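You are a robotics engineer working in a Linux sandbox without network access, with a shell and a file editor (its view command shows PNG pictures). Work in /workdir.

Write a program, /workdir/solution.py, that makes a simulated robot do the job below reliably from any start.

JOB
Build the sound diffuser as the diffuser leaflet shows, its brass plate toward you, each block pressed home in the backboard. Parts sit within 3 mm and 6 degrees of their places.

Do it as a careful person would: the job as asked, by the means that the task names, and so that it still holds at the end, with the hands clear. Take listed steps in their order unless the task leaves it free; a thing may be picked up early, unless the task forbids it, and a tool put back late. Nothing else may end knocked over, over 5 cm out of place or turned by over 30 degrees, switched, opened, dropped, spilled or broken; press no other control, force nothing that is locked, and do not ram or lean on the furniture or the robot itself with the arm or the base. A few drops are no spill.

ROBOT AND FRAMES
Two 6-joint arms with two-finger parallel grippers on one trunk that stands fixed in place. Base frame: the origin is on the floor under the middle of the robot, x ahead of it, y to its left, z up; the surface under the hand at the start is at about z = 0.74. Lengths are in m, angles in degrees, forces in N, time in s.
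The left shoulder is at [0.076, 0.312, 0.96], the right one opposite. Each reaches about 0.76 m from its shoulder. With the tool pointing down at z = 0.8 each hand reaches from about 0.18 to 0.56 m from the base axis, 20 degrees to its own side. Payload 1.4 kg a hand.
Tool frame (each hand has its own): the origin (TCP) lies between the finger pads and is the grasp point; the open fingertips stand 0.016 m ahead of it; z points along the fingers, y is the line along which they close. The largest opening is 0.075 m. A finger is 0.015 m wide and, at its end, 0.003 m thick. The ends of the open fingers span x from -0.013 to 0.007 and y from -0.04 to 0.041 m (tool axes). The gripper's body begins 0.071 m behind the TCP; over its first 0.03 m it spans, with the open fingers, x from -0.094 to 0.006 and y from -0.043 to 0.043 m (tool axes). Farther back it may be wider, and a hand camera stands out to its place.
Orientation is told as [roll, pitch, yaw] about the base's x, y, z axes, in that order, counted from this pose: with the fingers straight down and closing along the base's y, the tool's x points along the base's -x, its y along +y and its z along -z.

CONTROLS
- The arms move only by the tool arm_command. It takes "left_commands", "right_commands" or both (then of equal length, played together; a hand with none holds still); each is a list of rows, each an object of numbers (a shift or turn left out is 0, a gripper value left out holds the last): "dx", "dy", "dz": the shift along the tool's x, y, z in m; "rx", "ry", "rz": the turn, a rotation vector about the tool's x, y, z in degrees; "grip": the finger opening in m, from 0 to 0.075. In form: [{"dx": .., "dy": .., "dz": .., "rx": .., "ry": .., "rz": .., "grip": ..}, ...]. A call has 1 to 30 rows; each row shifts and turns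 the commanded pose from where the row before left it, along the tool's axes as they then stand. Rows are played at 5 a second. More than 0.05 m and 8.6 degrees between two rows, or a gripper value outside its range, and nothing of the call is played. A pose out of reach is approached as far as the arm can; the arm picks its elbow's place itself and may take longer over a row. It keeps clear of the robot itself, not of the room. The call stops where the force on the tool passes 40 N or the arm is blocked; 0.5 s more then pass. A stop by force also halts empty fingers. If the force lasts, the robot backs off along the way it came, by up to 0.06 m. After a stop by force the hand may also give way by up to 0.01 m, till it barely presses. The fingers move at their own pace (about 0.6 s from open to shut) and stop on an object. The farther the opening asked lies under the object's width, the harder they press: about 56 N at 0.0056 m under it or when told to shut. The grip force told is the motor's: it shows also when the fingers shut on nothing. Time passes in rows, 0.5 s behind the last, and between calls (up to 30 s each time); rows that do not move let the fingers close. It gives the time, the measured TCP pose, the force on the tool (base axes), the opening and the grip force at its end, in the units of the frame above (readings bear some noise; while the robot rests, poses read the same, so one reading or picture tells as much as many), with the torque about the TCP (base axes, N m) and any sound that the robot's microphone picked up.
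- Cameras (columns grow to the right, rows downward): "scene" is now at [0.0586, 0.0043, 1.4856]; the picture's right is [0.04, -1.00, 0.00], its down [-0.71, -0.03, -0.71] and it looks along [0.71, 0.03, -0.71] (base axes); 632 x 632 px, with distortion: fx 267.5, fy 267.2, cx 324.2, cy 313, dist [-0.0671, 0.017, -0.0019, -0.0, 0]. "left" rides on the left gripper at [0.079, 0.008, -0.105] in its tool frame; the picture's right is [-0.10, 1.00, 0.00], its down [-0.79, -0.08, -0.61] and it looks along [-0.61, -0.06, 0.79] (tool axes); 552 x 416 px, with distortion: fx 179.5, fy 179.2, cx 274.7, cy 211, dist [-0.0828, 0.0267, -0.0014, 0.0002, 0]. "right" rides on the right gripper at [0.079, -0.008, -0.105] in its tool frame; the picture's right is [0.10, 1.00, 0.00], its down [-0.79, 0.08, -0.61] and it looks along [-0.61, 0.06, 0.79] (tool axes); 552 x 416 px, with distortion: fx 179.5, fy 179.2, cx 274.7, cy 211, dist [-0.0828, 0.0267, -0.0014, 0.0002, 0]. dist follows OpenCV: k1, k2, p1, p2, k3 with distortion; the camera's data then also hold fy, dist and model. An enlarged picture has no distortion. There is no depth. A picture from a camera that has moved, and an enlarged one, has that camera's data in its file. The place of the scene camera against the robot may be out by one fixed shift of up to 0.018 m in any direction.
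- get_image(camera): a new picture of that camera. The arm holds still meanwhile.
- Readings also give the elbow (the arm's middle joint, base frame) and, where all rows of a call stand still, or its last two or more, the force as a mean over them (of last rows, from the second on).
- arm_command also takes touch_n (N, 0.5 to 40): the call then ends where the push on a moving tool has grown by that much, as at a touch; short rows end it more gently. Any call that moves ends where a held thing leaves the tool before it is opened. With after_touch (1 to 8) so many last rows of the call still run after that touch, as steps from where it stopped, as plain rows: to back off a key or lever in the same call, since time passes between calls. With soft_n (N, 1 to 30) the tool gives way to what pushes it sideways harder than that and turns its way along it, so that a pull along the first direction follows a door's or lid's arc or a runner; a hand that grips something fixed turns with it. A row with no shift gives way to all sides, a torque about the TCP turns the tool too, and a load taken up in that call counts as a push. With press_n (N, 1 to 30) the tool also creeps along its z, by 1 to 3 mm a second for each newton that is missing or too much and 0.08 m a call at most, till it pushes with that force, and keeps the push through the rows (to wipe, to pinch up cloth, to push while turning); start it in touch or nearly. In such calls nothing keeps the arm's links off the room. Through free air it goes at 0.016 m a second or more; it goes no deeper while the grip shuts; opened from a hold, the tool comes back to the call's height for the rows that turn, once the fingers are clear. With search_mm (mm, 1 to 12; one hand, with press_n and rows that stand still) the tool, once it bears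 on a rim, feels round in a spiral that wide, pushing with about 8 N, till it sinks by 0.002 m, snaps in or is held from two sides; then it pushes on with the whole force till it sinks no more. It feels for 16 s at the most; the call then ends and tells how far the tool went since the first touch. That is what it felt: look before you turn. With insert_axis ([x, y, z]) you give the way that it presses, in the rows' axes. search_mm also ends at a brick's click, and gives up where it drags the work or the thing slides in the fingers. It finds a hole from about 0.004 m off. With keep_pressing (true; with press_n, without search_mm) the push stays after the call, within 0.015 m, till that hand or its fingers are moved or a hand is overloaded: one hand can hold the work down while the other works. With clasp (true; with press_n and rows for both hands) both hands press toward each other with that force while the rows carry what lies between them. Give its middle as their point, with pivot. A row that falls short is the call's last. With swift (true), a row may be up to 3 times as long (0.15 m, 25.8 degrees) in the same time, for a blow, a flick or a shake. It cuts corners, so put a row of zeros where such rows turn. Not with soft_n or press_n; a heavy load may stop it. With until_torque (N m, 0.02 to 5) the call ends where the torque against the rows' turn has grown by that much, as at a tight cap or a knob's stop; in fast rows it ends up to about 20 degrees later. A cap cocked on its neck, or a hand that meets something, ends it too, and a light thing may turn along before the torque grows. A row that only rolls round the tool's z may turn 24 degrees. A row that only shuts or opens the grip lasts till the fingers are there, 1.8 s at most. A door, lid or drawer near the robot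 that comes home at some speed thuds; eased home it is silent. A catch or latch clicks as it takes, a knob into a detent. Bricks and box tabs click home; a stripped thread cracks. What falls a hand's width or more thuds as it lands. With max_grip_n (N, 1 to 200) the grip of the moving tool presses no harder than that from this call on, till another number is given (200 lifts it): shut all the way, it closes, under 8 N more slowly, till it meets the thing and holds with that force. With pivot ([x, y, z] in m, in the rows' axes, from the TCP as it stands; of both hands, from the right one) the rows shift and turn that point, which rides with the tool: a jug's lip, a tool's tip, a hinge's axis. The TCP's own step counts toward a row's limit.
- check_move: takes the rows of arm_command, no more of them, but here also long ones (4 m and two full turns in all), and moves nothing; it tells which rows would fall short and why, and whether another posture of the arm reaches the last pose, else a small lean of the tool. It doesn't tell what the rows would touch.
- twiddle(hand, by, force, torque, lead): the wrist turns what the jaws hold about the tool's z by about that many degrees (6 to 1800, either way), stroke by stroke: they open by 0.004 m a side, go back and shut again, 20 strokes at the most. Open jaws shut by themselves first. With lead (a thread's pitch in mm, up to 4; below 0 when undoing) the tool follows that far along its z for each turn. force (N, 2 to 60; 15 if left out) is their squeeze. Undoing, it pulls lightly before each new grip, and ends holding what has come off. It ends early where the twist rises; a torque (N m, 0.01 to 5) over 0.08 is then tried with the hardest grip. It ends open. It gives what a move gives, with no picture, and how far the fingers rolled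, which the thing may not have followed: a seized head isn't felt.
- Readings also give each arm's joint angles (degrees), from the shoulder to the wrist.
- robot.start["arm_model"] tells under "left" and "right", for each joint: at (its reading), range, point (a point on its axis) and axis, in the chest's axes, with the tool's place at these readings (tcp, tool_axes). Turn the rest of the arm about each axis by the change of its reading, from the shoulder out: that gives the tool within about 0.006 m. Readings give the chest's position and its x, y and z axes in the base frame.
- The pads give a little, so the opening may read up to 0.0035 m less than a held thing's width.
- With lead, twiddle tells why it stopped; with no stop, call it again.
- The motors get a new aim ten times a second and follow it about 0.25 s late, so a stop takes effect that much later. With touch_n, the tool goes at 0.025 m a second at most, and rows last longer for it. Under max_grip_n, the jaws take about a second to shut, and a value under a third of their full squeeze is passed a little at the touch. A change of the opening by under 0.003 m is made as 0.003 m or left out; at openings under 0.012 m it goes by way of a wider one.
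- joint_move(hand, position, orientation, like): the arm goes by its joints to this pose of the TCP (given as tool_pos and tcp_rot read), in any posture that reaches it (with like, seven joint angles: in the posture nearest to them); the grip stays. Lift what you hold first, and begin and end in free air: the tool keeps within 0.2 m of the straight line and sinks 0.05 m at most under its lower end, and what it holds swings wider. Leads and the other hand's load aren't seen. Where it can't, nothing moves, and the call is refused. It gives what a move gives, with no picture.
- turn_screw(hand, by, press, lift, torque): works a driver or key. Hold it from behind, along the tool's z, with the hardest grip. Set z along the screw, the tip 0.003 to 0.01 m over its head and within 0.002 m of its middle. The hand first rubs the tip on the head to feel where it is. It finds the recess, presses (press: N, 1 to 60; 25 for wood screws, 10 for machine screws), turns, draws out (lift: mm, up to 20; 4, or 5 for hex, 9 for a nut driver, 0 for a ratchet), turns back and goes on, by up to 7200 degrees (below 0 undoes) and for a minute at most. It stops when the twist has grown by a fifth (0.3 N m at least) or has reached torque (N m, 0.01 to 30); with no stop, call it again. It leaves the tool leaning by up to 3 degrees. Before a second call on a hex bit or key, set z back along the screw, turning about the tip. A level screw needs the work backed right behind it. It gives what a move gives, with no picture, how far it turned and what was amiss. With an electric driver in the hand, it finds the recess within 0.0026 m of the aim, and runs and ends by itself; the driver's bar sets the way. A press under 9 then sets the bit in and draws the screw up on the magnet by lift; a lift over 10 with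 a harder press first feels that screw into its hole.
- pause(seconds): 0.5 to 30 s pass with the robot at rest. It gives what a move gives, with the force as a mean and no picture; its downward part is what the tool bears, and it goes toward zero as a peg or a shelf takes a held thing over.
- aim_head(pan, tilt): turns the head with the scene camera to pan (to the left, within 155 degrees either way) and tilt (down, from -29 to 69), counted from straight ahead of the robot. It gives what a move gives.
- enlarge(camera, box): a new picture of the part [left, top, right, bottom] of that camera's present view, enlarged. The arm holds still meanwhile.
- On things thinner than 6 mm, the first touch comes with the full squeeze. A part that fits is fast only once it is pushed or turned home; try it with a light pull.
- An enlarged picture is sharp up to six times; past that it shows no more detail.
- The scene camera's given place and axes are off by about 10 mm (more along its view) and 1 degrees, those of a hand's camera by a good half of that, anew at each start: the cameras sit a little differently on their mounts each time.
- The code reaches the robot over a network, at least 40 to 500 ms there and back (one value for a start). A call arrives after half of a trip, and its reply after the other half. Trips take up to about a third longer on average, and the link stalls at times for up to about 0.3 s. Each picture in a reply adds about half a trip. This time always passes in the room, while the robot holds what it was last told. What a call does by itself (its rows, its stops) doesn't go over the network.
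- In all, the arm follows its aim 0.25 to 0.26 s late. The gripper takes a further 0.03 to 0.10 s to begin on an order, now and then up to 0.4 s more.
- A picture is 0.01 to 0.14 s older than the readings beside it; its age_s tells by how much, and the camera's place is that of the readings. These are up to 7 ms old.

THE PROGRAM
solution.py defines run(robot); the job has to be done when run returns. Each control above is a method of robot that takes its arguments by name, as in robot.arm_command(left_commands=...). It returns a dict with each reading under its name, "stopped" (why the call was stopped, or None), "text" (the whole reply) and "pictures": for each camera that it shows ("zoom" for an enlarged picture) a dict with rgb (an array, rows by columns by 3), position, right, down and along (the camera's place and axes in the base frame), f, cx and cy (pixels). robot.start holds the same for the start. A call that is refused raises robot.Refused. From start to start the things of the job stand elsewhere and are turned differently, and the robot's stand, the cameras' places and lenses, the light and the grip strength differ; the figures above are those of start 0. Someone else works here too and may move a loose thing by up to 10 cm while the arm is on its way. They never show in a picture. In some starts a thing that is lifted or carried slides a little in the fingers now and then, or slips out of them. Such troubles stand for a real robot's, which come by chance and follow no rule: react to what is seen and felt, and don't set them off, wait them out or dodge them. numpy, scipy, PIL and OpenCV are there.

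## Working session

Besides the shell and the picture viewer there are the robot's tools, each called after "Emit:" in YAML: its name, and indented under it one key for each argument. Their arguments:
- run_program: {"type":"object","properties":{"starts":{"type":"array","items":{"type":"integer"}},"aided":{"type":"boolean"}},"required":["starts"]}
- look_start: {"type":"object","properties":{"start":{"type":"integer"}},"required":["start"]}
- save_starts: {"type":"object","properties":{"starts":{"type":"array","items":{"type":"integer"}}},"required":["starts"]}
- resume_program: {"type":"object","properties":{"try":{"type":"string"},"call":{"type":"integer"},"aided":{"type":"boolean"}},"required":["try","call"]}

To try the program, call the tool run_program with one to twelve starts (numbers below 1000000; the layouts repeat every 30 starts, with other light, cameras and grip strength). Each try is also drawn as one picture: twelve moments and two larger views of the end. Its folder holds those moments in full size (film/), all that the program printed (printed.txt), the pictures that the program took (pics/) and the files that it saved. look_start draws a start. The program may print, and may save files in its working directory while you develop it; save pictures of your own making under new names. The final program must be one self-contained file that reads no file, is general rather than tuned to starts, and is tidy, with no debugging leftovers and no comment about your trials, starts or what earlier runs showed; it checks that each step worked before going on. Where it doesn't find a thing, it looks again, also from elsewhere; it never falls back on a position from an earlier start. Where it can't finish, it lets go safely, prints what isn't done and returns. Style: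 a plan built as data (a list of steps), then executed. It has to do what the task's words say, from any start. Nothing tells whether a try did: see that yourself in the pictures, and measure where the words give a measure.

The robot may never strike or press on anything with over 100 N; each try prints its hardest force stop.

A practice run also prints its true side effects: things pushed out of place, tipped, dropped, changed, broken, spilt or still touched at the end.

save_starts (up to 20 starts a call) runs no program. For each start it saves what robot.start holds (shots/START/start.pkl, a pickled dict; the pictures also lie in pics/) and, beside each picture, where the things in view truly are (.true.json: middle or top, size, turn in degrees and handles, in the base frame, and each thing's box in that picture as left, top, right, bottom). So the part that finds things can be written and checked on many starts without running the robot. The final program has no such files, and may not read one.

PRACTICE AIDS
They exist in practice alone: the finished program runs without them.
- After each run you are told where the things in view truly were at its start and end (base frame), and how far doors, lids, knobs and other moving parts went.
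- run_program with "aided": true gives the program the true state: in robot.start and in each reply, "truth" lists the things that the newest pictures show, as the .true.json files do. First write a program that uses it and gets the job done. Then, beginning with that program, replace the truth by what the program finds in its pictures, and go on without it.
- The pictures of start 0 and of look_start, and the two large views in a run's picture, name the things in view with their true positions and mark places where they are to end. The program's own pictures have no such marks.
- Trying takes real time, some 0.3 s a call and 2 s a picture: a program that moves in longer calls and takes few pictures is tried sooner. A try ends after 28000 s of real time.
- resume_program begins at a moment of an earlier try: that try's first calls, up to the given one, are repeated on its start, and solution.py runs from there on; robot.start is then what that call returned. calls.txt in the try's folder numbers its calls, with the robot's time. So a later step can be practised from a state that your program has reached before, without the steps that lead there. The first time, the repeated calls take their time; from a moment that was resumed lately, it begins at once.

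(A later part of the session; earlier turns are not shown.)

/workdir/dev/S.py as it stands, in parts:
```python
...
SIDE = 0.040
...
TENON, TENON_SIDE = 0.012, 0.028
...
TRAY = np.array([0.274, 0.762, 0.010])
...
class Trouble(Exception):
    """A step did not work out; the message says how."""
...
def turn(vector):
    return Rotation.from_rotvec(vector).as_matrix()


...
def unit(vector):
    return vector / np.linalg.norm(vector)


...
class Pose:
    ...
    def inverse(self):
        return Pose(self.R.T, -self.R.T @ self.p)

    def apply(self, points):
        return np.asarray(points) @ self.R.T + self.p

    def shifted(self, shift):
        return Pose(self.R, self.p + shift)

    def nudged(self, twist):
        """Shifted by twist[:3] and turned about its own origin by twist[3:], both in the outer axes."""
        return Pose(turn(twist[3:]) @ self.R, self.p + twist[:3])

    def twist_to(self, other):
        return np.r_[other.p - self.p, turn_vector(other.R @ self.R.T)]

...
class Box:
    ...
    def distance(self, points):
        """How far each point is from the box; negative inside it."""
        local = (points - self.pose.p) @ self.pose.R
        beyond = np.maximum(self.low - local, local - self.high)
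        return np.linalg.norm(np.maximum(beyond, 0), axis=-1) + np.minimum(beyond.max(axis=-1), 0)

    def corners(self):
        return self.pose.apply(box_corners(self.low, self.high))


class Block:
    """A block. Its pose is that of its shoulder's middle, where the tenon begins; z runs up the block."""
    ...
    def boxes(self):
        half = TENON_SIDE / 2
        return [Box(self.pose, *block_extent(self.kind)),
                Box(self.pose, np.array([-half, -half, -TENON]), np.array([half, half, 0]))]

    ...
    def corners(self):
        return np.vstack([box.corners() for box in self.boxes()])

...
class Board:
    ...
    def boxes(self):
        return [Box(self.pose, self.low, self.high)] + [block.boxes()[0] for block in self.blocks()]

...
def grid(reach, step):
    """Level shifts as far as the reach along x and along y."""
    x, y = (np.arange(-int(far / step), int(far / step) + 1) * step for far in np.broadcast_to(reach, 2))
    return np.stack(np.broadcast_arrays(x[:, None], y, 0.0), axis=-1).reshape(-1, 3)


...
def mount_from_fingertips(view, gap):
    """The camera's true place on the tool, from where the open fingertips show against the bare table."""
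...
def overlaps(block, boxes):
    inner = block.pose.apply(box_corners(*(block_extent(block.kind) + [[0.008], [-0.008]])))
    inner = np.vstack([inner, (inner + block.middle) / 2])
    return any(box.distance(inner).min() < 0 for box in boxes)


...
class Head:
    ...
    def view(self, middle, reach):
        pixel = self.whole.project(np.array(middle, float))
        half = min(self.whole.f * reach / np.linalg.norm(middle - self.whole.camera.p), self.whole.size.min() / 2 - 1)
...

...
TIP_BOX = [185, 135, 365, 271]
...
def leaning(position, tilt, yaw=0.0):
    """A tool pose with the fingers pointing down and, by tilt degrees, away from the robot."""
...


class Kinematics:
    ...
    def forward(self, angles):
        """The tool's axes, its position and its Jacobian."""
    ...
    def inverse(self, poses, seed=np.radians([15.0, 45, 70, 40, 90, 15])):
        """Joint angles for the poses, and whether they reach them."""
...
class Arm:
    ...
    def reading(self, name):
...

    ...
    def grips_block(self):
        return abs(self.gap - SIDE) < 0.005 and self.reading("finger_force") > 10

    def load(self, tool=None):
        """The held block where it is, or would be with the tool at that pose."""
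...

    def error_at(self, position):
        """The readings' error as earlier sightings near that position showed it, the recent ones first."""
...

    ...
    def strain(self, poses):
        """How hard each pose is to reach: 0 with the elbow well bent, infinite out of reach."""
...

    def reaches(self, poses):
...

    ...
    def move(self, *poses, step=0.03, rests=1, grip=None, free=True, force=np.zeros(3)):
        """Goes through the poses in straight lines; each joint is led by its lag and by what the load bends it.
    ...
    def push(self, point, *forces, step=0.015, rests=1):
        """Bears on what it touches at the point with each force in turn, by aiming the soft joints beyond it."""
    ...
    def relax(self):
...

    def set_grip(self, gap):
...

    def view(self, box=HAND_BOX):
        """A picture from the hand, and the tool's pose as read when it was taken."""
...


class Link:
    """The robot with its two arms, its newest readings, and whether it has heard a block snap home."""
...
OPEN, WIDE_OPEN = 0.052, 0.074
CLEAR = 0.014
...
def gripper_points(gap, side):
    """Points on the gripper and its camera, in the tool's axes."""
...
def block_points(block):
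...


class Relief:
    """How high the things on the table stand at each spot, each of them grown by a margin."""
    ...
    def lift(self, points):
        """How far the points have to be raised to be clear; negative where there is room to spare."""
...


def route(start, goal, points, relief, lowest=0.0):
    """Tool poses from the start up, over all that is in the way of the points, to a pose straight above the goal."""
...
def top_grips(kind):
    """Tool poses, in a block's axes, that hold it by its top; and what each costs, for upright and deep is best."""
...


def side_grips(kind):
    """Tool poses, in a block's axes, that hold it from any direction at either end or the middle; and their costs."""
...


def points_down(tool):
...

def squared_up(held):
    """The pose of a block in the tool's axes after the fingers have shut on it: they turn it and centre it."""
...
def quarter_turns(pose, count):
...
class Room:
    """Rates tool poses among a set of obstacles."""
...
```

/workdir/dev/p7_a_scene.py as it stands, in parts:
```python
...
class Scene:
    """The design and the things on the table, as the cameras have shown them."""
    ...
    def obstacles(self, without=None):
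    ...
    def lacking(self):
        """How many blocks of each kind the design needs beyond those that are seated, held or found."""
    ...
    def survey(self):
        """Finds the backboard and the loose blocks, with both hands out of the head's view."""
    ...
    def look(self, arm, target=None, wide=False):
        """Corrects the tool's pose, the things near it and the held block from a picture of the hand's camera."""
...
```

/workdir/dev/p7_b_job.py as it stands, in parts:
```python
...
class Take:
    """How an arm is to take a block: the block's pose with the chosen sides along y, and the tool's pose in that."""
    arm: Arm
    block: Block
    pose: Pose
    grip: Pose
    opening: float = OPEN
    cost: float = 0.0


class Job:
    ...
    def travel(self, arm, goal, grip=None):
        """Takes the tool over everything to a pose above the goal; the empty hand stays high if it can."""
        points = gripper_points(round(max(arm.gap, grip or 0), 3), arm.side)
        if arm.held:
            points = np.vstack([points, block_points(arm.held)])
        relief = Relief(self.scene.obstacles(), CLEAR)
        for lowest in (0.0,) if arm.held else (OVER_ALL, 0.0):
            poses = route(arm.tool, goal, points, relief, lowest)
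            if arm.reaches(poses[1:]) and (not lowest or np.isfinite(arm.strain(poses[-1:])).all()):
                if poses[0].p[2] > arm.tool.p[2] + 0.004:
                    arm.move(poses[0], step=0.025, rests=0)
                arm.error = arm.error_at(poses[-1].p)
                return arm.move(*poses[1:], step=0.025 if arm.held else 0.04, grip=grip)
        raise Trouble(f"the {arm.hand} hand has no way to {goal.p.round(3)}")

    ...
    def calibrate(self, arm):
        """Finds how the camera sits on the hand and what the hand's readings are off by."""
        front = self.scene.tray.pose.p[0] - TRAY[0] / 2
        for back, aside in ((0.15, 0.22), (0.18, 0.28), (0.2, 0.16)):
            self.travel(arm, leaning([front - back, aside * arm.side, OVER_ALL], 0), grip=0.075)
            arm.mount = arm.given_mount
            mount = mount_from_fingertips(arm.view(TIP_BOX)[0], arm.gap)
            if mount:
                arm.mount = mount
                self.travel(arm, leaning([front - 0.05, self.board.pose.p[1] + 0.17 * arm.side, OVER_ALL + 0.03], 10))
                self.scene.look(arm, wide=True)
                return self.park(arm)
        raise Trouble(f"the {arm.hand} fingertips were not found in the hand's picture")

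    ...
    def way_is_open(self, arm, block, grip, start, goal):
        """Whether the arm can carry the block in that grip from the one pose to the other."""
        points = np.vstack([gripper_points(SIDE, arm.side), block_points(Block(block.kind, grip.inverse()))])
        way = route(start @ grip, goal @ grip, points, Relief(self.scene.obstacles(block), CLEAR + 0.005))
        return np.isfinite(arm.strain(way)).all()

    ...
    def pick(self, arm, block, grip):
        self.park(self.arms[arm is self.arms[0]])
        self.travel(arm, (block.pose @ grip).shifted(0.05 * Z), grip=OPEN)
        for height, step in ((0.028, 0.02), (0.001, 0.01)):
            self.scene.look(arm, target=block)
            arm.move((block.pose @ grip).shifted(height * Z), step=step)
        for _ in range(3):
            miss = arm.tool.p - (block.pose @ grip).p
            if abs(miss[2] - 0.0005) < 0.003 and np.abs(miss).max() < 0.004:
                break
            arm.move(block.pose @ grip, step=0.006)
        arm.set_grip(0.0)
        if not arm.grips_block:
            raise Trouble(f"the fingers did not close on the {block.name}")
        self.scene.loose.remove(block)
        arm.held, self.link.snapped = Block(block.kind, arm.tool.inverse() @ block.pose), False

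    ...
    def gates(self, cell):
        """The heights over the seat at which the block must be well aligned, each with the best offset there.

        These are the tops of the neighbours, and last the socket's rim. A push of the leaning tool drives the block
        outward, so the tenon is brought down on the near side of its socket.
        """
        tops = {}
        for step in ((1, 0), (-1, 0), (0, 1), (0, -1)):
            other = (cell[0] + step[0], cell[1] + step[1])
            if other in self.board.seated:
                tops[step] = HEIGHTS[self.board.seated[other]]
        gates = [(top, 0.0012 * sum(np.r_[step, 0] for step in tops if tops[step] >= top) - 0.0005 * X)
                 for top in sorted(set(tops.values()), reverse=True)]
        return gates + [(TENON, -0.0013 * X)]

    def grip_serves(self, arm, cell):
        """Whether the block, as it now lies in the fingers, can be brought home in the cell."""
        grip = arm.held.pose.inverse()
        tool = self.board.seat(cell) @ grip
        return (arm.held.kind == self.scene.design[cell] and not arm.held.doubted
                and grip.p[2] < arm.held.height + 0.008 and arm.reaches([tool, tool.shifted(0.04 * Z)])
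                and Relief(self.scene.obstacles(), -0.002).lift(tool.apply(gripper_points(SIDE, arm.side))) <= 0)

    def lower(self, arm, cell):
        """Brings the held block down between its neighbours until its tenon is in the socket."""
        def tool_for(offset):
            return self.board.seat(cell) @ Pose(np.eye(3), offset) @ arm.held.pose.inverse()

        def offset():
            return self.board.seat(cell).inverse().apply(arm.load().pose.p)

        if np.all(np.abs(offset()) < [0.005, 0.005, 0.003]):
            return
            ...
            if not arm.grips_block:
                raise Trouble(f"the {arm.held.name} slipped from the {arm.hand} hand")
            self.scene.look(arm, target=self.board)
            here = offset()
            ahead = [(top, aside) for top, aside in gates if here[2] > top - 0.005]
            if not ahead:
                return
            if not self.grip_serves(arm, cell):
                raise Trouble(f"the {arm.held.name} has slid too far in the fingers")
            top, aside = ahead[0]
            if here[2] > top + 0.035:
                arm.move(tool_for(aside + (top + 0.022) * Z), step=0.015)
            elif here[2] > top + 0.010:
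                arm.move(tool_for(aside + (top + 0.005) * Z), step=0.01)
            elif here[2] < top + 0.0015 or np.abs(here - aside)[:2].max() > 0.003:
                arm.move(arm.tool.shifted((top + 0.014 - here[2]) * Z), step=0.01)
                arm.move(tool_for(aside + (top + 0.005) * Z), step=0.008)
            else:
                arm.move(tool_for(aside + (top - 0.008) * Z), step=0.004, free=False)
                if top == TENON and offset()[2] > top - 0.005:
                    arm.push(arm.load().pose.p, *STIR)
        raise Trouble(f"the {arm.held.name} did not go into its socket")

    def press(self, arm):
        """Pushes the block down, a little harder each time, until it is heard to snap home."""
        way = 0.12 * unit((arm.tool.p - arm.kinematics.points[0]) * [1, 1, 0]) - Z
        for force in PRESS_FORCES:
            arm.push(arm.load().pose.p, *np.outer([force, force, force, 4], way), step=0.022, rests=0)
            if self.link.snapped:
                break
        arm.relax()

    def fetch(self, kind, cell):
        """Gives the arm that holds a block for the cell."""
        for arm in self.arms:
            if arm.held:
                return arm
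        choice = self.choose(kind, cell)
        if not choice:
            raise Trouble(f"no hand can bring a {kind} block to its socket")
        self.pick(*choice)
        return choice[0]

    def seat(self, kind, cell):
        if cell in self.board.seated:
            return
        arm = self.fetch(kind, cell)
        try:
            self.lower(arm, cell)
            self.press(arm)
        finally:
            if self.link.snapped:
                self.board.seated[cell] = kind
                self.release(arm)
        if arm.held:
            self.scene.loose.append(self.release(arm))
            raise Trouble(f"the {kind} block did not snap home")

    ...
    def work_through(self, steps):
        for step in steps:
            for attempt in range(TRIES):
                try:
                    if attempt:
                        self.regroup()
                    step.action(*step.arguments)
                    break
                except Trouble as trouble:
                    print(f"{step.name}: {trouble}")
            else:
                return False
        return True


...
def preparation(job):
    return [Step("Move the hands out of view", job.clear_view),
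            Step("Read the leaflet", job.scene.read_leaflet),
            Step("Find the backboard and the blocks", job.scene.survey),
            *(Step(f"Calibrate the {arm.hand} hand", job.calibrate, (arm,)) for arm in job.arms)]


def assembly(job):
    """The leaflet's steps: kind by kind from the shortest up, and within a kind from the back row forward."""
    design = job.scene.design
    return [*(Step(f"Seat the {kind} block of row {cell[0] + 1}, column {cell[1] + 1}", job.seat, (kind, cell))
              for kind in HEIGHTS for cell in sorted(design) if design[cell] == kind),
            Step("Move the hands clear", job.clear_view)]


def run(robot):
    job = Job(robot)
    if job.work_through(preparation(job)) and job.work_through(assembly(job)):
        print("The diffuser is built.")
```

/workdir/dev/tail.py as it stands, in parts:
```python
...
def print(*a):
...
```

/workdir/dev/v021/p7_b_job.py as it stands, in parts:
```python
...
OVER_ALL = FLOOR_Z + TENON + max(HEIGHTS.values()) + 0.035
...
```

```bash
cd /workdir/dev; cat > p7_b_planner.py <<'E'


# ---------------------------------------------------------------- choosing blocks, hands and grips

STANDING = [turn(np.radians(yaw) * Z) for yaw in range(0, 360, 30)]
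LYING = [turn(yaw * Z) @ turn(pitch * Y) for yaw in (0, np.pi) for pitch in (-np.pi / 2, np.pi / 2)]


@dataclass
class Take:
    """How an arm is to take a block: the block's pose with the chosen sides along y, and the tool's pose in that."""
    arm: Arm
    block: Block
    pose: Pose
    grip: Pose
    opening: float = OPEN
    cost: float = 0.0


class Planner:
    def __init__(self, scene):
        self.scene, self.arms = scene, scene.arms

    def way_is_open(self, arm, block, grip, start, goal):
        """Whether the arm can carry the block in that grip from the one pose to the other."""
        points = np.vstack([gripper_points(SIDE, arm.side), block_points(Block(block.kind, grip.inverse()))])
        way = route(start @ grip, goal @ grip, points, Relief(self.scene.obstacles(block), CLEAR + 0.005))
        return np.isfinite(arm.strain(way)).all()

    def take_for(self, kind, cell):
        """The way to take a standing block for the cell, such that the other cells of this kind can be served too."""
        scene, board = self.scene, self.scene.board
        cells = [other for other, wanted in scene.design.items() if wanted == kind and other not in board.seated]
        blocks = [block for block in scene.loose if block.kind == kind and block.standing]
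        blocks = [block for block in blocks if board.bears(block)][:1] or blocks
        if not blocks or overlaps(Block(kind, board.seat(cell)), scene.obstacles(without=blocks[0])):
            return None
        grips, grip_costs = top_grips(kind)
        room = Room(scene.obstacles(without=blocks[0] if len(blocks) == 1 else None))
        place = np.array([room.costs(arm, kind, [(board.seat(other), grip) for other in cells for grip in grips])
                          for arm in self.arms]).reshape(2, len(cells), 1, 1, len(grips))
        pick = np.zeros((2, 1, len(blocks), 4, len(grips)))
        for k, block in enumerate(blocks):
            room = Room(scene.obstacles(without=block))
            poses = [quarter_turns(block.pose, count) for count in range(4)]
            for a, arm in enumerate(self.arms):
                pick[a, 0, k] = room.costs(arm, kind, list(itertools.product(poses, grips))).reshape(4, -1)
            pick[:, 0, k] += np.array([[3 * pose.yaw ** 2] for pose in poses])
        costs = place + pick + grip_costs
        rows, columns = linear_sum_assignment(np.minimum(costs.min(axis=(0, 3, 4)), 100))
        matched = np.arange(len(blocks)) == dict(zip(rows, columns)).get(cells.index(cell))
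        own = costs[:, cells.index(cell)] + 50 * ~matched[:, None, None]
        for flat in np.argsort(own, axis=None)[:np.isfinite(own).sum()]:
            a, k, count, g = np.unravel_index(flat, own.shape)
            pose = quarter_turns(blocks[k].pose, count)
            if self.way_is_open(self.arms[a], blocks[k], grips[g], pose, board.seat(cell)):
                return Take(self.arms[a], blocks[k], pose, grips[g])
        return None

    def grip_serves(self, arm, cell):
        """Whether the block, as it now lies in the fingers, can be brought home in the cell."""
        grip = arm.held.pose.inverse()
        tool = self.scene.board.seat(cell) @ grip
        return (arm.held.kind == self.scene.design[cell] and not arm.held.doubted and points_down(tool)
                and grip.p[2] < arm.held.height + 0.008 and arm.reaches([tool, tool.shifted(0.04 * Z)])
                and Relief(self.scene.obstacles(), -0.002).lift(tool.apply(gripper_points(SIDE, arm.side))) <= 0)

    def takes(self, block, attitudes):
        """The ways to take a block, however it lies, and to turn it to one of the attitudes; the cheapest first.

        Where the hand cannot be turned square to the block, it comes askew and wide open, and shutting turns the block.
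        """
        room, others = Room(self.scene.obstacles()), self.scene.obstacles(without=block)
        grips = [(grip, cost) for grip, cost in zip(*side_grips(block.kind))
                 if any(points_down(Pose(R @ grip.R, grip.p)) for R in attitudes)]
        takes = []
        for skew, opening, extra in ((0, OPEN + 0.004, 0), (0, WIDE_OPEN, 1.5), (25, WIDE_OPEN, 8), (-25, WIDE_OPEN, 8)):
            options = []
            for count, (grip, cost) in itertools.product(range(4), grips):
                pose = quarter_turns(block.pose, count)
                tool = (pose @ grip).nudged(np.radians([0, 0, 0, 0, 0, skew]))
                if points_down(tool) and not (skew and overlaps(Block(block.kind, tool @ grip.inverse()), others)):
                    options.append((pose, pose.inverse() @ tool, cost + extra + slant_cost(tool)))
            for arm in self.arms:
                costs = room.costs(arm, block.kind, [option[:2] for option in options], opening)
                takes += [Take(arm, block, pose, grip, opening, cost + more)
                          for (pose, grip, cost), more in zip(options, costs) if np.isfinite(more)]
        return sorted(takes, key=lambda take: take.cost)

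    def places(self, block, attitudes):
        """Poses for the block on the free spots of the table in front of the tray."""
        tray = self.scene.tray.pose
        others = [box for other in self.scene.loose if other is not block for box in other.boxes()]
        for spot in tray.apply(grid((0, 0.43), 0.06) + [-TRAY[0] / 2 - 0.085, 0, -TRAY[2]]):
            if all(box.distance(spot + 0.02 * Z) > 0.08 for box in others):
                for attitude in tray.R @ attitudes:
                    placed = Block(block.kind, Pose(attitude, spot - attitude[:, 2] * block.height / 2))
                    yield placed.pose.shifted((spot[2] - placed.corners()[:, 2].min()) * Z)

    def best_place(self, arm, block, tool, held, attitudes, near):
        """The cost and the pose of the best place, about that far to the left, to carry the block to in that hold."""
        grip = held.inverse()
        places = [pose for pose in self.places(block, attitudes) if points_down(pose @ grip)]
        costs = Room(self.scene.obstacles(without=block)).costs(arm, block.kind, [(pose, grip) for pose in places])
        costs += [15 * abs(pose.p[1] - near) + slant_cost(pose @ grip) + 0.5 * np.sum(tool.twist_to(pose @ grip)[3:] ** 2)
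                  for pose in places]
        for k in np.argsort(costs)[:min(np.isfinite(costs).sum(), 6)]:
            if self.way_is_open(arm, block, grip, tool @ held, places[k]):
                return costs[k], places[k]
        return np.inf, None

    def take_to_move(self, block, near):
        """The way to take the block so as to stand it up in the open; failing that, to lay it where that can be done."""
        for attitudes in (STANDING, LYING):
            takes = self.takes(block, attitudes)[:20]
            costs = [take.cost + self.best_place(take.arm, block, take.pose @ take.grip, squared_up(take.grip.inverse()),
                                                 attitudes, near)[0] for take in takes]
            if np.isfinite(costs).any():
                return takes[np.argmin(costs)]
        return None
E
git mv 2>/dev/null; mv p7_b_job.py old/p7_b_job_ctx5.py; cat > p7_c_job.py <<'E'


# ---------------------------------------------------------------- the job

TRIES = 12
STIR = np.array([[-3, 0, -5], [0, 3, -5], [3, 0, -5], [0, -3, -5], [-3, 0, -5], [0, 0, -3.0]])
PRESS_FORCES = (20, 25, 30)


class Job:
    def __init__(self, robot):
        self.link = Link(robot)
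        self.arms, self.scene = self.link.arms, Scene(self.link)
        self.planner = Planner(self.scene)
        self.pressed = Counter()

    @property
    def board(self):
        return self.scene.board

    # ------------------------------------------------------------ moving and looking about

    def travel(self, arm, goal, grip=None):
        """Takes the tool over everything to a pose above the goal; the empty hand stays high if it can."""
        points = gripper_points(round(max(arm.gap, grip or 0), 3), arm.side)
        if arm.held:
            points = np.vstack([points, block_points(arm.held)])
        relief = Relief(self.scene.obstacles(), CLEAR)
        for lowest in (0.0,) if arm.held else (OVER_ALL, 0.0):
            poses = route(arm.tool, goal, points, relief, lowest)
            if arm.reaches(poses[1:]) and (not lowest or np.isfinite(arm.strain(poses[-1:])).all()):
                if poses[0].p[2] > arm.tool.p[2] + 0.004:
                    arm.move(poses[0], step=0.025, rests=0)
                arm.error = arm.error_at(poses[-1].p)
                return arm.move(*poses[1:], step=0.025 if arm.held else 0.04, grip=grip)
        raise Trouble(f"the {arm.hand} hand has no way to {goal.p.round(3)}")

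    def park(self, arm):
        goal = leaning([0.30, 0.40 * arm.side, 1.0], 25)
        if np.linalg.norm(arm.tool.p - goal.p) > 0.03:
            self.travel(arm, goal)

    def park_other(self, arm):
        self.park(self.arms[arm is self.arms[0]])

    def clear_view(self):
        for arm in sorted(self.arms, key=lambda arm: abs(arm.tool.p[1])):
            self.park(arm)

    def calibrate(self, arm):
        """Finds how the camera sits on the hand and what the hand's readings are off by."""
        front = self.scene.tray.pose.p[0] - TRAY[0] / 2
        for back, aside in ((0.15, 0.22), (0.18, 0.28), (0.2, 0.16)):
            self.travel(arm, leaning([front - back, aside * arm.side, OVER_ALL], 0), grip=0.075)
            arm.mount = arm.given_mount
            mount = mount_from_fingertips(arm.view(TIP_BOX)[0], arm.gap)
            if mount:
                arm.mount = mount
                self.travel(arm, leaning([front - 0.05, self.board.pose.p[1] + 0.17 * arm.side, OVER_ALL + 0.03], 10))
                self.scene.look(arm, wide=True)
                return self.park(arm)
        raise Trouble(f"the {arm.hand} fingertips were not found in the hand's picture")

    def search_by_hand(self):
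        """Looks with the hands' cameras, behind the backboard and beside it, for blocks that the head does not see."""
        for arm in self.arms:
            for ahead, aside, tilt, yaw in ((-0.02, 0.27, 15, -55), (-0.1, 0.3, 5, 0)):
                if self.scene.lacking() and not arm.held:
                    position = self.board.pose.apply([ahead, aside * arm.side, 0.19])
                    self.travel(arm, leaning(position, tilt, np.radians(yaw) * arm.side))
                    self.scene.scan(arm)
            self.park(arm)

    # ------------------------------------------------------------ taking a block and letting it go

    def hover(self, take):
        """Brings the open hand over the block; gives how far above the grip its fingertips are just clear of it."""
        tool = take.pose @ take.grip
        clear = take.block.corners()[:, 2].max() - tool.p[2] + 0.026
        self.park_other(take.arm)
        self.travel(take.arm, tool.shifted((clear + 0.022) * Z), grip=take.opening)
        return clear

    def pick(self, take):
        arm, block, grip = take.arm, take.block, take.grip
        block.pose = take.pose
        for height, step in ((self.hover(take), 0.02), (0.001, 0.01)):
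            self.scene.look(arm, target=block)
            arm.move((block.pose @ grip).shifted(height * Z), step=step)
        for _ in range(3):
            miss = arm.tool.p - (block.pose @ grip).p
            if abs(miss[2] - 0.0005) < 0.003 and np.abs(miss).max() < 0.004:
                break
            arm.move(block.pose @ grip, step=0.006)
        arm.set_grip(0.0)
        if not arm.grips_block:
            block.doubted = True
            raise Trouble(f"the fingers did not close on the {block.name}")
        self.scene.loose.remove(block)
        arm.held, self.link.snapped = Block(block.kind, squared_up(arm.tool.inverse() @ block.pose)), False

    def release(self, arm, opening=OPEN):
        arm.held = None
        arm.set_grip(opening)

    def put_down(self, arm, near):
        """Stands the held block on a free spot of the table, or else lays it there."""
        self.park_other(arm)
        for _ in range(2):
            places = (self.planner.best_place(arm, arm.load(), arm.tool, arm.held.pose, attitudes, near)[1]
                      for attitudes in (STANDING, LYING))
            place = next(filter(None, places), None)
            if not place:
                raise Trouble(f"there is no place to put the {arm.held.name} down")
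            before = arm.held.pose
            self.travel(arm, (place @ before.inverse()).shifted(0.035 * Z))
            self.scene.look(arm)
            if np.linalg.norm(before.twist_to(arm.held.pose)[3:]) < np.radians(4):
                break
        tool = place @ arm.held.pose.inverse()
        arm.move(tool.shifted(0.012 * Z), step=0.012)
        for height in np.arange(0.004, -0.025, -0.004):
            arm.move(tool.shifted(height * Z), step=0.005, free=False)
            if arm.tool.p[2] - tool.p[2] - height > 0.006:
                break
        arm.error = arm.error + np.r_[0, 0, place.p[2] - arm.load().pose.p[2], 0, 0, 0]
        arm.move(tool, step=0.005, free=False)
        self.scene.loose.append(Block(arm.held.kind, place))
        self.release(arm, OPEN + 0.008)

    def spot_for(self, block, kind, cell):
        """How far to the left to put a block down: before its cell if it is wanted now, else well out of the way."""
        return self.board.seat(cell).p[1] if block.kind == kind else np.copysign(0.45, block.pose.p[1])

    def set_right(self, block, near):
        """Does the next thing toward standing the block in the open, if a hand can get at it: a close look, or a move."""
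        take = self.planner.take_to_move(block, near)
        if take and not block.examined:
            self.hover(take)
            self.scene.scan(take.arm, block)
        elif take:
            self.pick(take)
            self.put_down(take.arm, near)
        return take is not None

    def fetch(self, kind, cell):
        """Gives the arm that holds a block for the cell. First it sets right what has fallen or is in the way."""
        scene = self.scene
        for arm in self.arms:
            if arm.held and self.planner.grip_serves(arm, cell):
                return arm
            if arm.held:
                self.put_down(arm, self.spot_for(arm.load(), kind, cell))
        for _ in range(TRIES):
            strays = [block for block in scene.loose if (self.board.bears(block) or block.kind == kind)
                      and not (block.kind == kind and block.standing and (block.examined or not self.board.bears(block)))]
            if any(self.set_right(block, self.spot_for(block, kind, cell)) for block in strays):
                continue
            take = self.planner.take_for(kind, cell)
            if take:
                self.pick(take)
                return take.arm
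            wanted = np.array([block.middle for block in scene.loose if block.kind == kind] + [self.board.seat(cell).p])
            apart = {block: np.linalg.norm(wanted - block.middle, axis=1).min() for block in scene.loose}
            if not any(self.set_right(block, self.spot_for(block, kind, cell)) for block in sorted(apart, key=apart.get)
                       if apart[block] < 0.16 and not block.put_down):
                break
        raise Trouble(f"no hand can bring a {kind} block to its socket")

    # ------------------------------------------------------------ seating a block

    def gates(self, cell):
        """The heights over the seat at which the block must be well aligned, each with the best offset there.

        These are the tops of the neighbours, and last the socket's rim. A push of the leaning tool drives the block
        outward, so the tenon is brought down on the near side of its socket.
        """
        tops = {}
        for step in ((1, 0), (-1, 0), (0, 1), (0, -1)):
            other = (cell[0] + step[0], cell[1] + step[1])
            if other in self.board.seated:
                tops[step] = HEIGHTS[self.board.seated[other]]
        gates = [(top, 0.0012 * sum(np.r_[step, 0] for step in tops if tops[step] >= top) - 0.0005 * X)
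                 for top in sorted(set(tops.values()), reverse=True)]
        return gates + [(TENON, -0.0013 * X)]

    def off_seat(self, arm, cell):
        return self.board.seat(cell).inverse().apply(arm.load().pose.p)

    def lower(self, arm, cell):
        """Brings the held block down between its neighbours until its tenon is in the socket."""
        def tool_for(offset):
            return self.board.seat(cell) @ Pose(np.eye(3), offset) @ arm.held.pose.inverse()

        if np.all(np.abs(self.off_seat(arm, cell)) < 0.005):
            return
        gates = self.gates(cell)
        self.park_other(arm)
        self.travel(arm, tool_for((gates[0][0] + 0.02) * Z))
        for _ in range(12 + 4 * len(gates)):
            if self.link.snapped:
                return
            self.scene.look(arm, target=self.board)
            here = self.off_seat(arm, cell)
            ahead = [(top, aside) for top, aside in gates if here[2] > top - 0.005]
            if not ahead:
                return
            if not self.planner.grip_serves(arm, cell):
                raise Trouble(f"the {arm.held.name} has slid too far in the fingers")
            top, aside = ahead[0]
            if here[2] > top + 0.035:
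                arm.move(tool_for(aside + (top + 0.022) * Z), step=0.015)
            elif here[2] > top + 0.010:
                arm.move(tool_for(aside + (top + 0.005) * Z), step=0.01)
            elif here[2] < top + 0.0015 or np.abs(here - aside)[:2].max() > 0.003:
                arm.move(arm.tool.shifted((top + 0.014 - here[2]) * Z), step=0.01)
                arm.move(tool_for(aside + (top + 0.005) * Z), step=0.008)
            else:
                arm.move(tool_for(aside + (top - 0.008) * Z), step=0.004, free=False)
                if top == TENON and self.off_seat(arm, cell)[2] > top - 0.005:
                    arm.push(arm.load().pose.p, *STIR)
        raise Trouble(f"the {arm.held.name} did not go into its socket")

    def press(self, arm):
        """Pushes the block down, a little harder each time, until it is heard to snap home."""
        way = 0.12 * unit((arm.tool.p - arm.kinematics.points[0]) * [1, 1, 0]) - Z
        for force in PRESS_FORCES:
            arm.push(arm.load().pose.p, *np.outer([force, force, force, 4], way), step=0.022, rests=0)
            if self.link.snapped:
                break
        arm.relax()

    def seat(self, kind, cell):
        """Seats a block. One that gives no snap is let go, found anew and pressed again; then it must be home."""
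        if cell in self.board.seated:
            return
        arm = self.fetch(kind, cell)
        try:
            self.lower(arm, cell)
            self.press(arm)
            self.pressed[cell] += 1
        finally:
            if (self.link.snapped or self.pressed[cell] > 2) and np.abs(self.off_seat(arm, cell)[:2]).max() < 0.012:
                self.board.seated[cell] = kind
                self.release(arm)
        if arm.held:
            self.scene.loose.append(arm.load())
            self.scene.loose[-1].doubted = True
            self.release(arm)
            raise Trouble(f"the {kind} block did not snap home")

    # ------------------------------------------------------------ working through a plan

    def let_go_of_strays(self):
        """Opens each hand that has no proper hold of a block."""
        for arm in self.arms:
            if not (arm.held and arm.grips_block) and (arm.gap < OPEN - 0.003 or arm.reading("finger_force") > 5):
                self.release(arm, np.clip(arm.gap + 0.012, OPEN, 0.075))

    def regroup(self):
        """After a trouble: draws back and looks at everything again."""
        self.let_go_of_strays()
        self.clear_view()
        if self.board:
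            self.scene.survey()
            self.search_by_hand()

    def give_up(self):
        """Puts down what the hands hold and moves them clear, as far as that can be done."""
        for _ in range(3):
            try:
                self.let_go_of_strays()
                for arm in self.arms:
                    if arm.held:
                        self.put_down(arm, arm.tool.p[1])
                return self.clear_view()
            except Trouble as trouble:
                print(f"Let go: {trouble}")

    def work_through(self, steps):
        """Does the steps in their order, each until it works; gives those that are left undone."""
        for index, step in enumerate(steps):
            for attempt in range(TRIES):
                try:
                    if attempt:
                        self.regroup()
                    step.action(*step.arguments)
                    break
                except Trouble as trouble:
                    print(f"{step.name}: {trouble}")
            else:
                return steps[index:]
        return []


@dataclass
class Step:
    name: str
    action: object
    arguments: tuple = ()


def preparation(job):
    return [Step("Move the hands out of view", job.clear_view),
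            Step("Read the leaflet", job.scene.read_leaflet),
            Step("Find the backboard and the blocks", job.scene.survey),
            *(Step(f"Calibrate the {arm.hand} hand", job.calibrate, (arm,)) for arm in job.arms),
            Step("Look for hidden blocks", job.search_by_hand)]


def assembly(job):
    """The leaflet's steps: kind by kind from the shortest up, and within a kind from the back row forward."""
    design = job.scene.design
    return [*(Step(f"Seat the {kind} block of row {cell[0] + 1}, column {cell[1] + 1}", job.seat, (kind, cell))
              for kind in HEIGHTS for cell in sorted(design) if design[cell] == kind),
            Step("Move the hands clear", job.clear_view),
            Step("Check the diffuser", job.scene.check_diffuser)]


def run(robot):
    job = Job(robot)
    undone = job.work_through(preparation(job))
    undone = undone + assembly(job) if undone else job.work_through(assembly(job))
    if undone:
        job.give_up()
        print("Not done:", "; ".join(step.name for step in undone))
    else:
        print("The diffuser is built.")
E
cat p7_a_scene.py | sed -n 60,170p
```

```text
        """Finds the tray round the backboard; the two together also tell how the head camera sits."""
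        self.tray = Tray(IDENTITY)
        poses = [upright(*self.board.pose.p[:2], FLOOR_Z, self.board.pose.yaw + yaw) for yaw in np.radians(range(-12, 13))]
        pose_search(view, self.tray, solids_of([self.board]), poses, grid((0.1, 0.26), 0.004))
        bodies = self.bodies()
        fit(view, spread(0.01, 0.012, 1, 0), [(body, spread(0.02, 0, 0, 3)) for body in bodies],
            lambda: solids_of(bodies), narrowing(3))
        self.head.note_sighting(view)

    def hands(self):
        """The solids of the grippers and of what they hold."""
        return ([solid for arm in self.arms for solid in gripper_solids(arm.tool, arm.gap)]
                + solids_of([arm.load() for arm in self.arms if arm.held]))

    def near_tray(self, points):
        area = Box(self.tray.pose, np.array([-0.4, -0.5, -1]), np.array([0.2, 0.5, 1]))
        return (area.distance(points) < 0) & (self.leaflet.distance(points) > 0.015)

    def find_loose(self, views, attitudes=ATTITUDES):
        """Adds the lacking blocks that the views show; each that is found may make another one plain."""
        while self.lacking():
            searches = [Search(view, self.bodies(), self.hands(), self.reference) for view in views]
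            candidates = [(block, search) for search in searches for kind, count in self.lacking().items()
                          for block in search.candidates(kind, attitudes, self.near_tray, 20 + 4 * count)]
            found = best_blocks(candidates, self.lacking(), self.obstacles())
            if not found:
                break
            self.loose += found

    def still_there(self, view, block):
        """Whether the head's picture shows the block where it was, or cannot tell."""
        around, twin = solids_of(self.bodies(without=block)) + self.hands(), Block(block.kind, block.pose)
        (count, support), = fit(view, FIXED, [(twin, spread(0.003, 0, 0, 3))], lambda: around + solids_of([twin]),
                                narrowing(2))
        return not block.doubted and (count < 8 or support > 0.65)

    def survey(self):
        """Finds the backboard and the loose blocks, with both hands out of the head's view."""
        view = self.head.view(WORK_MIDDLE, 0.62)
        self.find_board(view)
        if not self.tray:
            self.find_tray(view)
            self.reference = board_colour(view, self.board, solids_of(self.bodies()))
            self.find_loose([view], UPRIGHT)
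        else:
            self.loose = [block for block in self.loose if self.still_there(view, block)]
        for back in (0, 0.24):
            if self.lacking():
                self.find_loose([self.head.view(self.tray.pose.apply([-back, aside, 0]), 0.32) for aside in (0.24, -0.24)])

    def match(self, arm, view, wide):
        """Moves the view's rig and the loose blocks to where the picture shows them; tells how each body agrees."""
        bodies = [self.board] + self.loose
        starts, guess = [body.pose for body in bodies], view.rig

        def solids():
            held = [arm.load(view.rig)] if arm.held else []
            return solids_of(bodies + held) + gripper_solids(view.rig, arm.gap)

        tries = []
        for reach, rolls, count in ((2.5, (0,), 1), (11, (-6, -3, 0, 3, 6), 3))[wide:]:
            view.rig = guess
            for rig in swing_search(view, bodies, solids(), reach, rolls)[:count]:
                view.rig = rig
                results = fit(view, spread(0.012, 0.012, 3, 3), [(self.board, FIXED)] + [
                    (block, spread(0.002, 0, 0, 1.5)) for block in self.loose], solids, narrowing(10))
                tries.append((support_of(results), view.rig, [body.pose for body in bodies], results))
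                for body, pose in zip(bodies, starts):
                    body.pose = pose
            support, view.rig, poses, results = max(tries, key=lambda entry: entry[0])
            if support > 0.62:
                break
        if support < 0.5:
            view.rig = guess
            raise Trouble(f"the {arm.hand} hand's picture does not show the things where they were")
        results = dict(zip(bodies, results))
        for body, pose in zip(bodies, poses):
            if results[body][1] > 0.55:
                body.pose = pose
            elif results[body][0] >= 10 and body is not self.board:
                results[body] = max(results[body], look_nearby(view, body, solids), key=lambda result: result[1])
        return results

    def look(self, arm, target=None, wide=False):
        """Corrects the tool's pose, the things near it and the held block from a picture of the hand's camera."""
        view, read = arm.view()
        for wide in (False, True)[wide:]:
            astray = [body for body, (count, support) in self.match(arm, view, wide).items()
                      if (count >= 10 and support < 0.45 if body is target else count >= 20 and support < 0.35
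                          and not body.doubted)]
            if not astray:
                break
        else:
            astray[0].doubted = True
            raise Trouble(f"the {astray[0].name} is not where it was")
        arm.note_sighting(read, view.rig)
        if arm.held:
            around = solids_of([self.board] + self.loose) + gripper_solids(view.rig, arm.gap)
            pose, support = locate_held(view, arm.held, around)
            arm.held.doubted = support < 0.4
            if support > 0.5:
                arm.held.pose = pose
```

```bash
cd /workdir/dev; wc -l p*.py tail.py; cat build.sh; cat p1_base.py
```

```text
  237 p1_base.py
  217 p2_fit.py
  106 p3_hand_vision.py
  250 p4_survey.py
  229 p5_arm.py
  135 p6_plan.py
  161 p7_a_scene.py
  120 p7_b_planner.py
  328 p7_c_job.py
   92 tail.py
 1875 total
#!/bin/sh
cd /workdir/dev
cat p1_base.py p2_fit.py p3_hand_vision.py p4_survey.py p5_*.py p6_*.py p7_*.py > S.py 2>/dev/null
cat S.py $1 > ../solution.py
"""Builds the sound diffuser that the leaflet shows.

The head camera reads the leaflet's plan view and finds the backboard and the blocks. From these a list of steps
is made and then worked through. Each hand is steered by its own camera: the edges of the known solids are fitted
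to its pictures, which tells where the fingers and the held block truly are against the block or the socket.
"""
import copy
import functools
import itertools
from collections import Counter
from dataclasses import dataclass

import cv2
import numpy as np
from scipy.optimize import linear_sum_assignment
from scipy.spatial import ConvexHull
from scipy.spatial.transform import Rotation

cv2.setNumThreads(1)

# The kit. Lengths in m. The kinds are listed in the order of the leaflet's steps.
HEIGHTS = {"short": 0.025, "medium": 0.050, "tall": 0.075, "extra tall": 0.100}
SIDE = 0.040
WEIGHT_PER_HEIGHT = 9.5
TENON, TENON_SIDE = 0.012, 0.028
SOCKET = 0.0290
BEVEL = 0.0003
PITCH = 0.042
ROWS, COLUMNS = 3, 5
BOARD = np.array([0.154, 0.238, 0.021])
PLATE = (-0.0762, -0.0668, 0.035)
TRAY = np.array([0.274, 0.762, 0.010])
RIM = 0.009
FLOOR_Z = 0.750
TABLE_Z = 0.740
OVER_ALL = FLOOR_Z + TENON + max(HEIGHTS.values()) + 0.035

X, Y, Z = np.eye(3)
FINGERS_DOWN = np.diag([-1.0, 1.0, -1.0])


class Trouble(Exception):
    """A step did not work out; the message says how."""


# ---------------------------------------------------------------- geometry

def turn(vector):
    return Rotation.from_rotvec(vector).as_matrix()


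def turn_vector(matrix):
    return Rotation.from_matrix(matrix).as_rotvec()


def unit(vector):
    return vector / np.linalg.norm(vector)


@dataclass
class Pose:
    R: np.ndarray
    p: np.ndarray

    def __matmul__(self, other):
        return Pose(self.R @ other.R, self.R @ other.p + self.p)

    def inverse(self):
        return Pose(self.R.T, -self.R.T @ self.p)

    def apply(self, points):
        return np.asarray(points) @ self.R.T + self.p

    def shifted(self, shift):
        return Pose(self.R, self.p + shift)

    def nudged(self, twist):
        """Shifted by twist[:3] and turned about its own origin by twist[3:], both in the outer axes."""
        return Pose(turn(twist[3:]) @ self.R, self.p + twist[:3])

    def twist_to(self, other):
        return np.r_[other.p - self.p, turn_vector(other.R @ self.R.T)]

    @property
    def yaw(self):
        return float(np.arctan2(-self.R[0, 1], self.R[1, 1]))


IDENTITY = Pose(np.eye(3), np.zeros(3))


def upright(x, y, z, yaw):
    return Pose(turn(yaw * Z), np.array([x, y, z], float))


def is_flat(R):
    """Whether a box with these axes has a face level."""
    return np.abs(R[..., 2, :]).max(axis=-1) > 0.9995


def box_corners(low, high):
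    return np.array(list(itertools.product(*zip(low, high))), float)


def hull_planes(points):
    """Rows [n, d] such that n . x + d <= 0 inside the convex hull of the points."""
    return np.unique(np.round(ConvexHull(points).equations, 7), axis=0)


def placed_planes(planes, pose):
    normals = planes[:, :3] @ pose.R.T
    return np.c_[normals, planes[:, 3] - normals @ pose.p]


def box_edges(low, high):
    """Each edge as its two ends, the normals of its two faces and the way to its darker side (if known)."""
    edges = []
    for axis in range(3):
        u, v = (axis + 1) % 3, (axis + 2) % 3
        for su, sv in itertools.product((-1, 1), repeat=2):
            a, b = np.array(low, float), np.array(high, float)
            a[u] = b[u] = high[u] if su > 0 else low[u]
            a[v] = b[v] = high[v] if sv > 0 else low[v]
            edges.append([a, b, su * np.eye(3)[u], sv * np.eye(3)[v], np.zeros(3)])
    return edges


def cell_offset(cell):
    """Rows count from the back and columns from the left, as in the leaflet's view from above."""
    row, column = cell
    return np.array([((ROWS - 1) / 2 - row) * PITCH, ((COLUMNS - 1) / 2 - column) * PITCH, 0.0])


def block_extent(kind):
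    """The low and high corners of a block's body as its bevelled edges show."""
    return np.array([[-SIDE / 2, -SIDE / 2, 0], [SIDE / 2, SIDE / 2, HEIGHTS[kind]]]) + [[BEVEL], [-BEVEL]]


@dataclass
class Box:
    pose: Pose
    low: np.ndarray
    high: np.ndarray

    def planes(self):
        return placed_planes(np.r_[np.c_[np.eye(3), -self.high], np.c_[-np.eye(3), self.low]], self.pose)

    def distance(self, points):
        """How far each point is from the box; negative inside it."""
        local = (points - self.pose.p) @ self.pose.R
        beyond = np.maximum(self.low - local, local - self.high)
        return np.linalg.norm(np.maximum(beyond, 0), axis=-1) + np.minimum(beyond.max(axis=-1), 0)

    def corners(self):
        return self.pose.apply(box_corners(self.low, self.high))


class Block:
    """A block. Its pose is that of its shoulder's middle, where the tenon begins; z runs up the block."""

    def __init__(self, kind, pose):
        self.kind, self.pose, self.height = kind, pose, HEIGHTS[kind]
        self.name, self.doubted = f"{kind} block", False

    def boxes(self):
        half = TENON_SIDE / 2
        return [Box(self.pose, *block_extent(self.kind)),
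                Box(self.pose, np.array([-half, -half, -TENON]), np.array([half, half, 0]))]

    def visible_edges(self):
        return np.concatenate([box_edges(box.low, box.high) for box in self.boxes()[:1 if self.standing else 2]])

    def corners(self):
        return np.vstack([box.corners() for box in self.boxes()])

    def turned_over(self):
        """The same body with the tenon at its other end."""
        return Block(self.kind, self.pose @ Pose(turn(np.pi * X), self.height * Z))

    @property
    def middle(self):
        return self.pose.apply(self.height / 2 * Z)

    @property
    def standing(self):
        return self.pose.R[2, 2] > 0.99


class Board:
    """The backboard and the blocks seated in it. Its pose is that of its top's middle; the plate is toward -x."""

    def __init__(self, pose, cells):
        self.pose, self.cells, self.seated = pose, list(cells), {}
        self.name, self.doubted = "backboard", False
        self.low, self.high = BOARD * [-0.5, -0.5, -1], BOARD * [0.5, 0.5, 0]

    def seat(self, cell):
        return self.pose @ Pose(np.eye(3), cell_offset(cell))

    def blocks(self):
        return [Block(kind, self.seat(cell)) for cell, kind in self.seated.items()]

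    def boxes(self):
        return [Box(self.pose, self.low, self.high)] + [block.boxes()[0] for block in self.blocks()]

    def visible_edges(self):
        edges = box_edges(self.low, self.high)
        near, far, half = PLATE
        for x, darker in ((near, -X), (far, X)):
            edges.append([np.array([x, -half, 0]), np.array([x, half, 0]), Z, Z, darker])
        for side in (-1, 1):
            edges.append([np.array([near, side * half, 0]), np.array([far, side * half, 0]), Z, Z, side * Y])
        for cell in self.cells:
            middle = cell_offset(cell)
            if cell in self.seated:
                edges += box_edges(*(middle + block_extent(self.seated[cell])))
                continue
            for out, along in ((X, Y), (-X, Y), (Y, X), (-Y, X)):
                rim = middle + out * SOCKET / 2
                edges.append([rim - along * SOCKET / 2, rim + along * SOCKET / 2, -out, -out, -Z - out])
        return np.array(edges)


class Tray:
    """The tray with a rim at either end. Its pose is that of its floor's middle."""

    def __init__(self, pose):
        self.pose = pose

    def boxes(self):
        x, y, z = TRAY * [0.5, 0.5, 1]
        return [Box(self.pose, np.array(low), np.array(high)) for low, high in (
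            ([-x, -y, -z], [x, y, 0]), ([-x, y, -z], [x, y + RIM, RIM]), ([-x, -y - RIM, -z], [x, -y, RIM]))]

    def visible_edges(self):
        return np.concatenate([box_edges(box.low, box.high) for box in self.boxes()])
```

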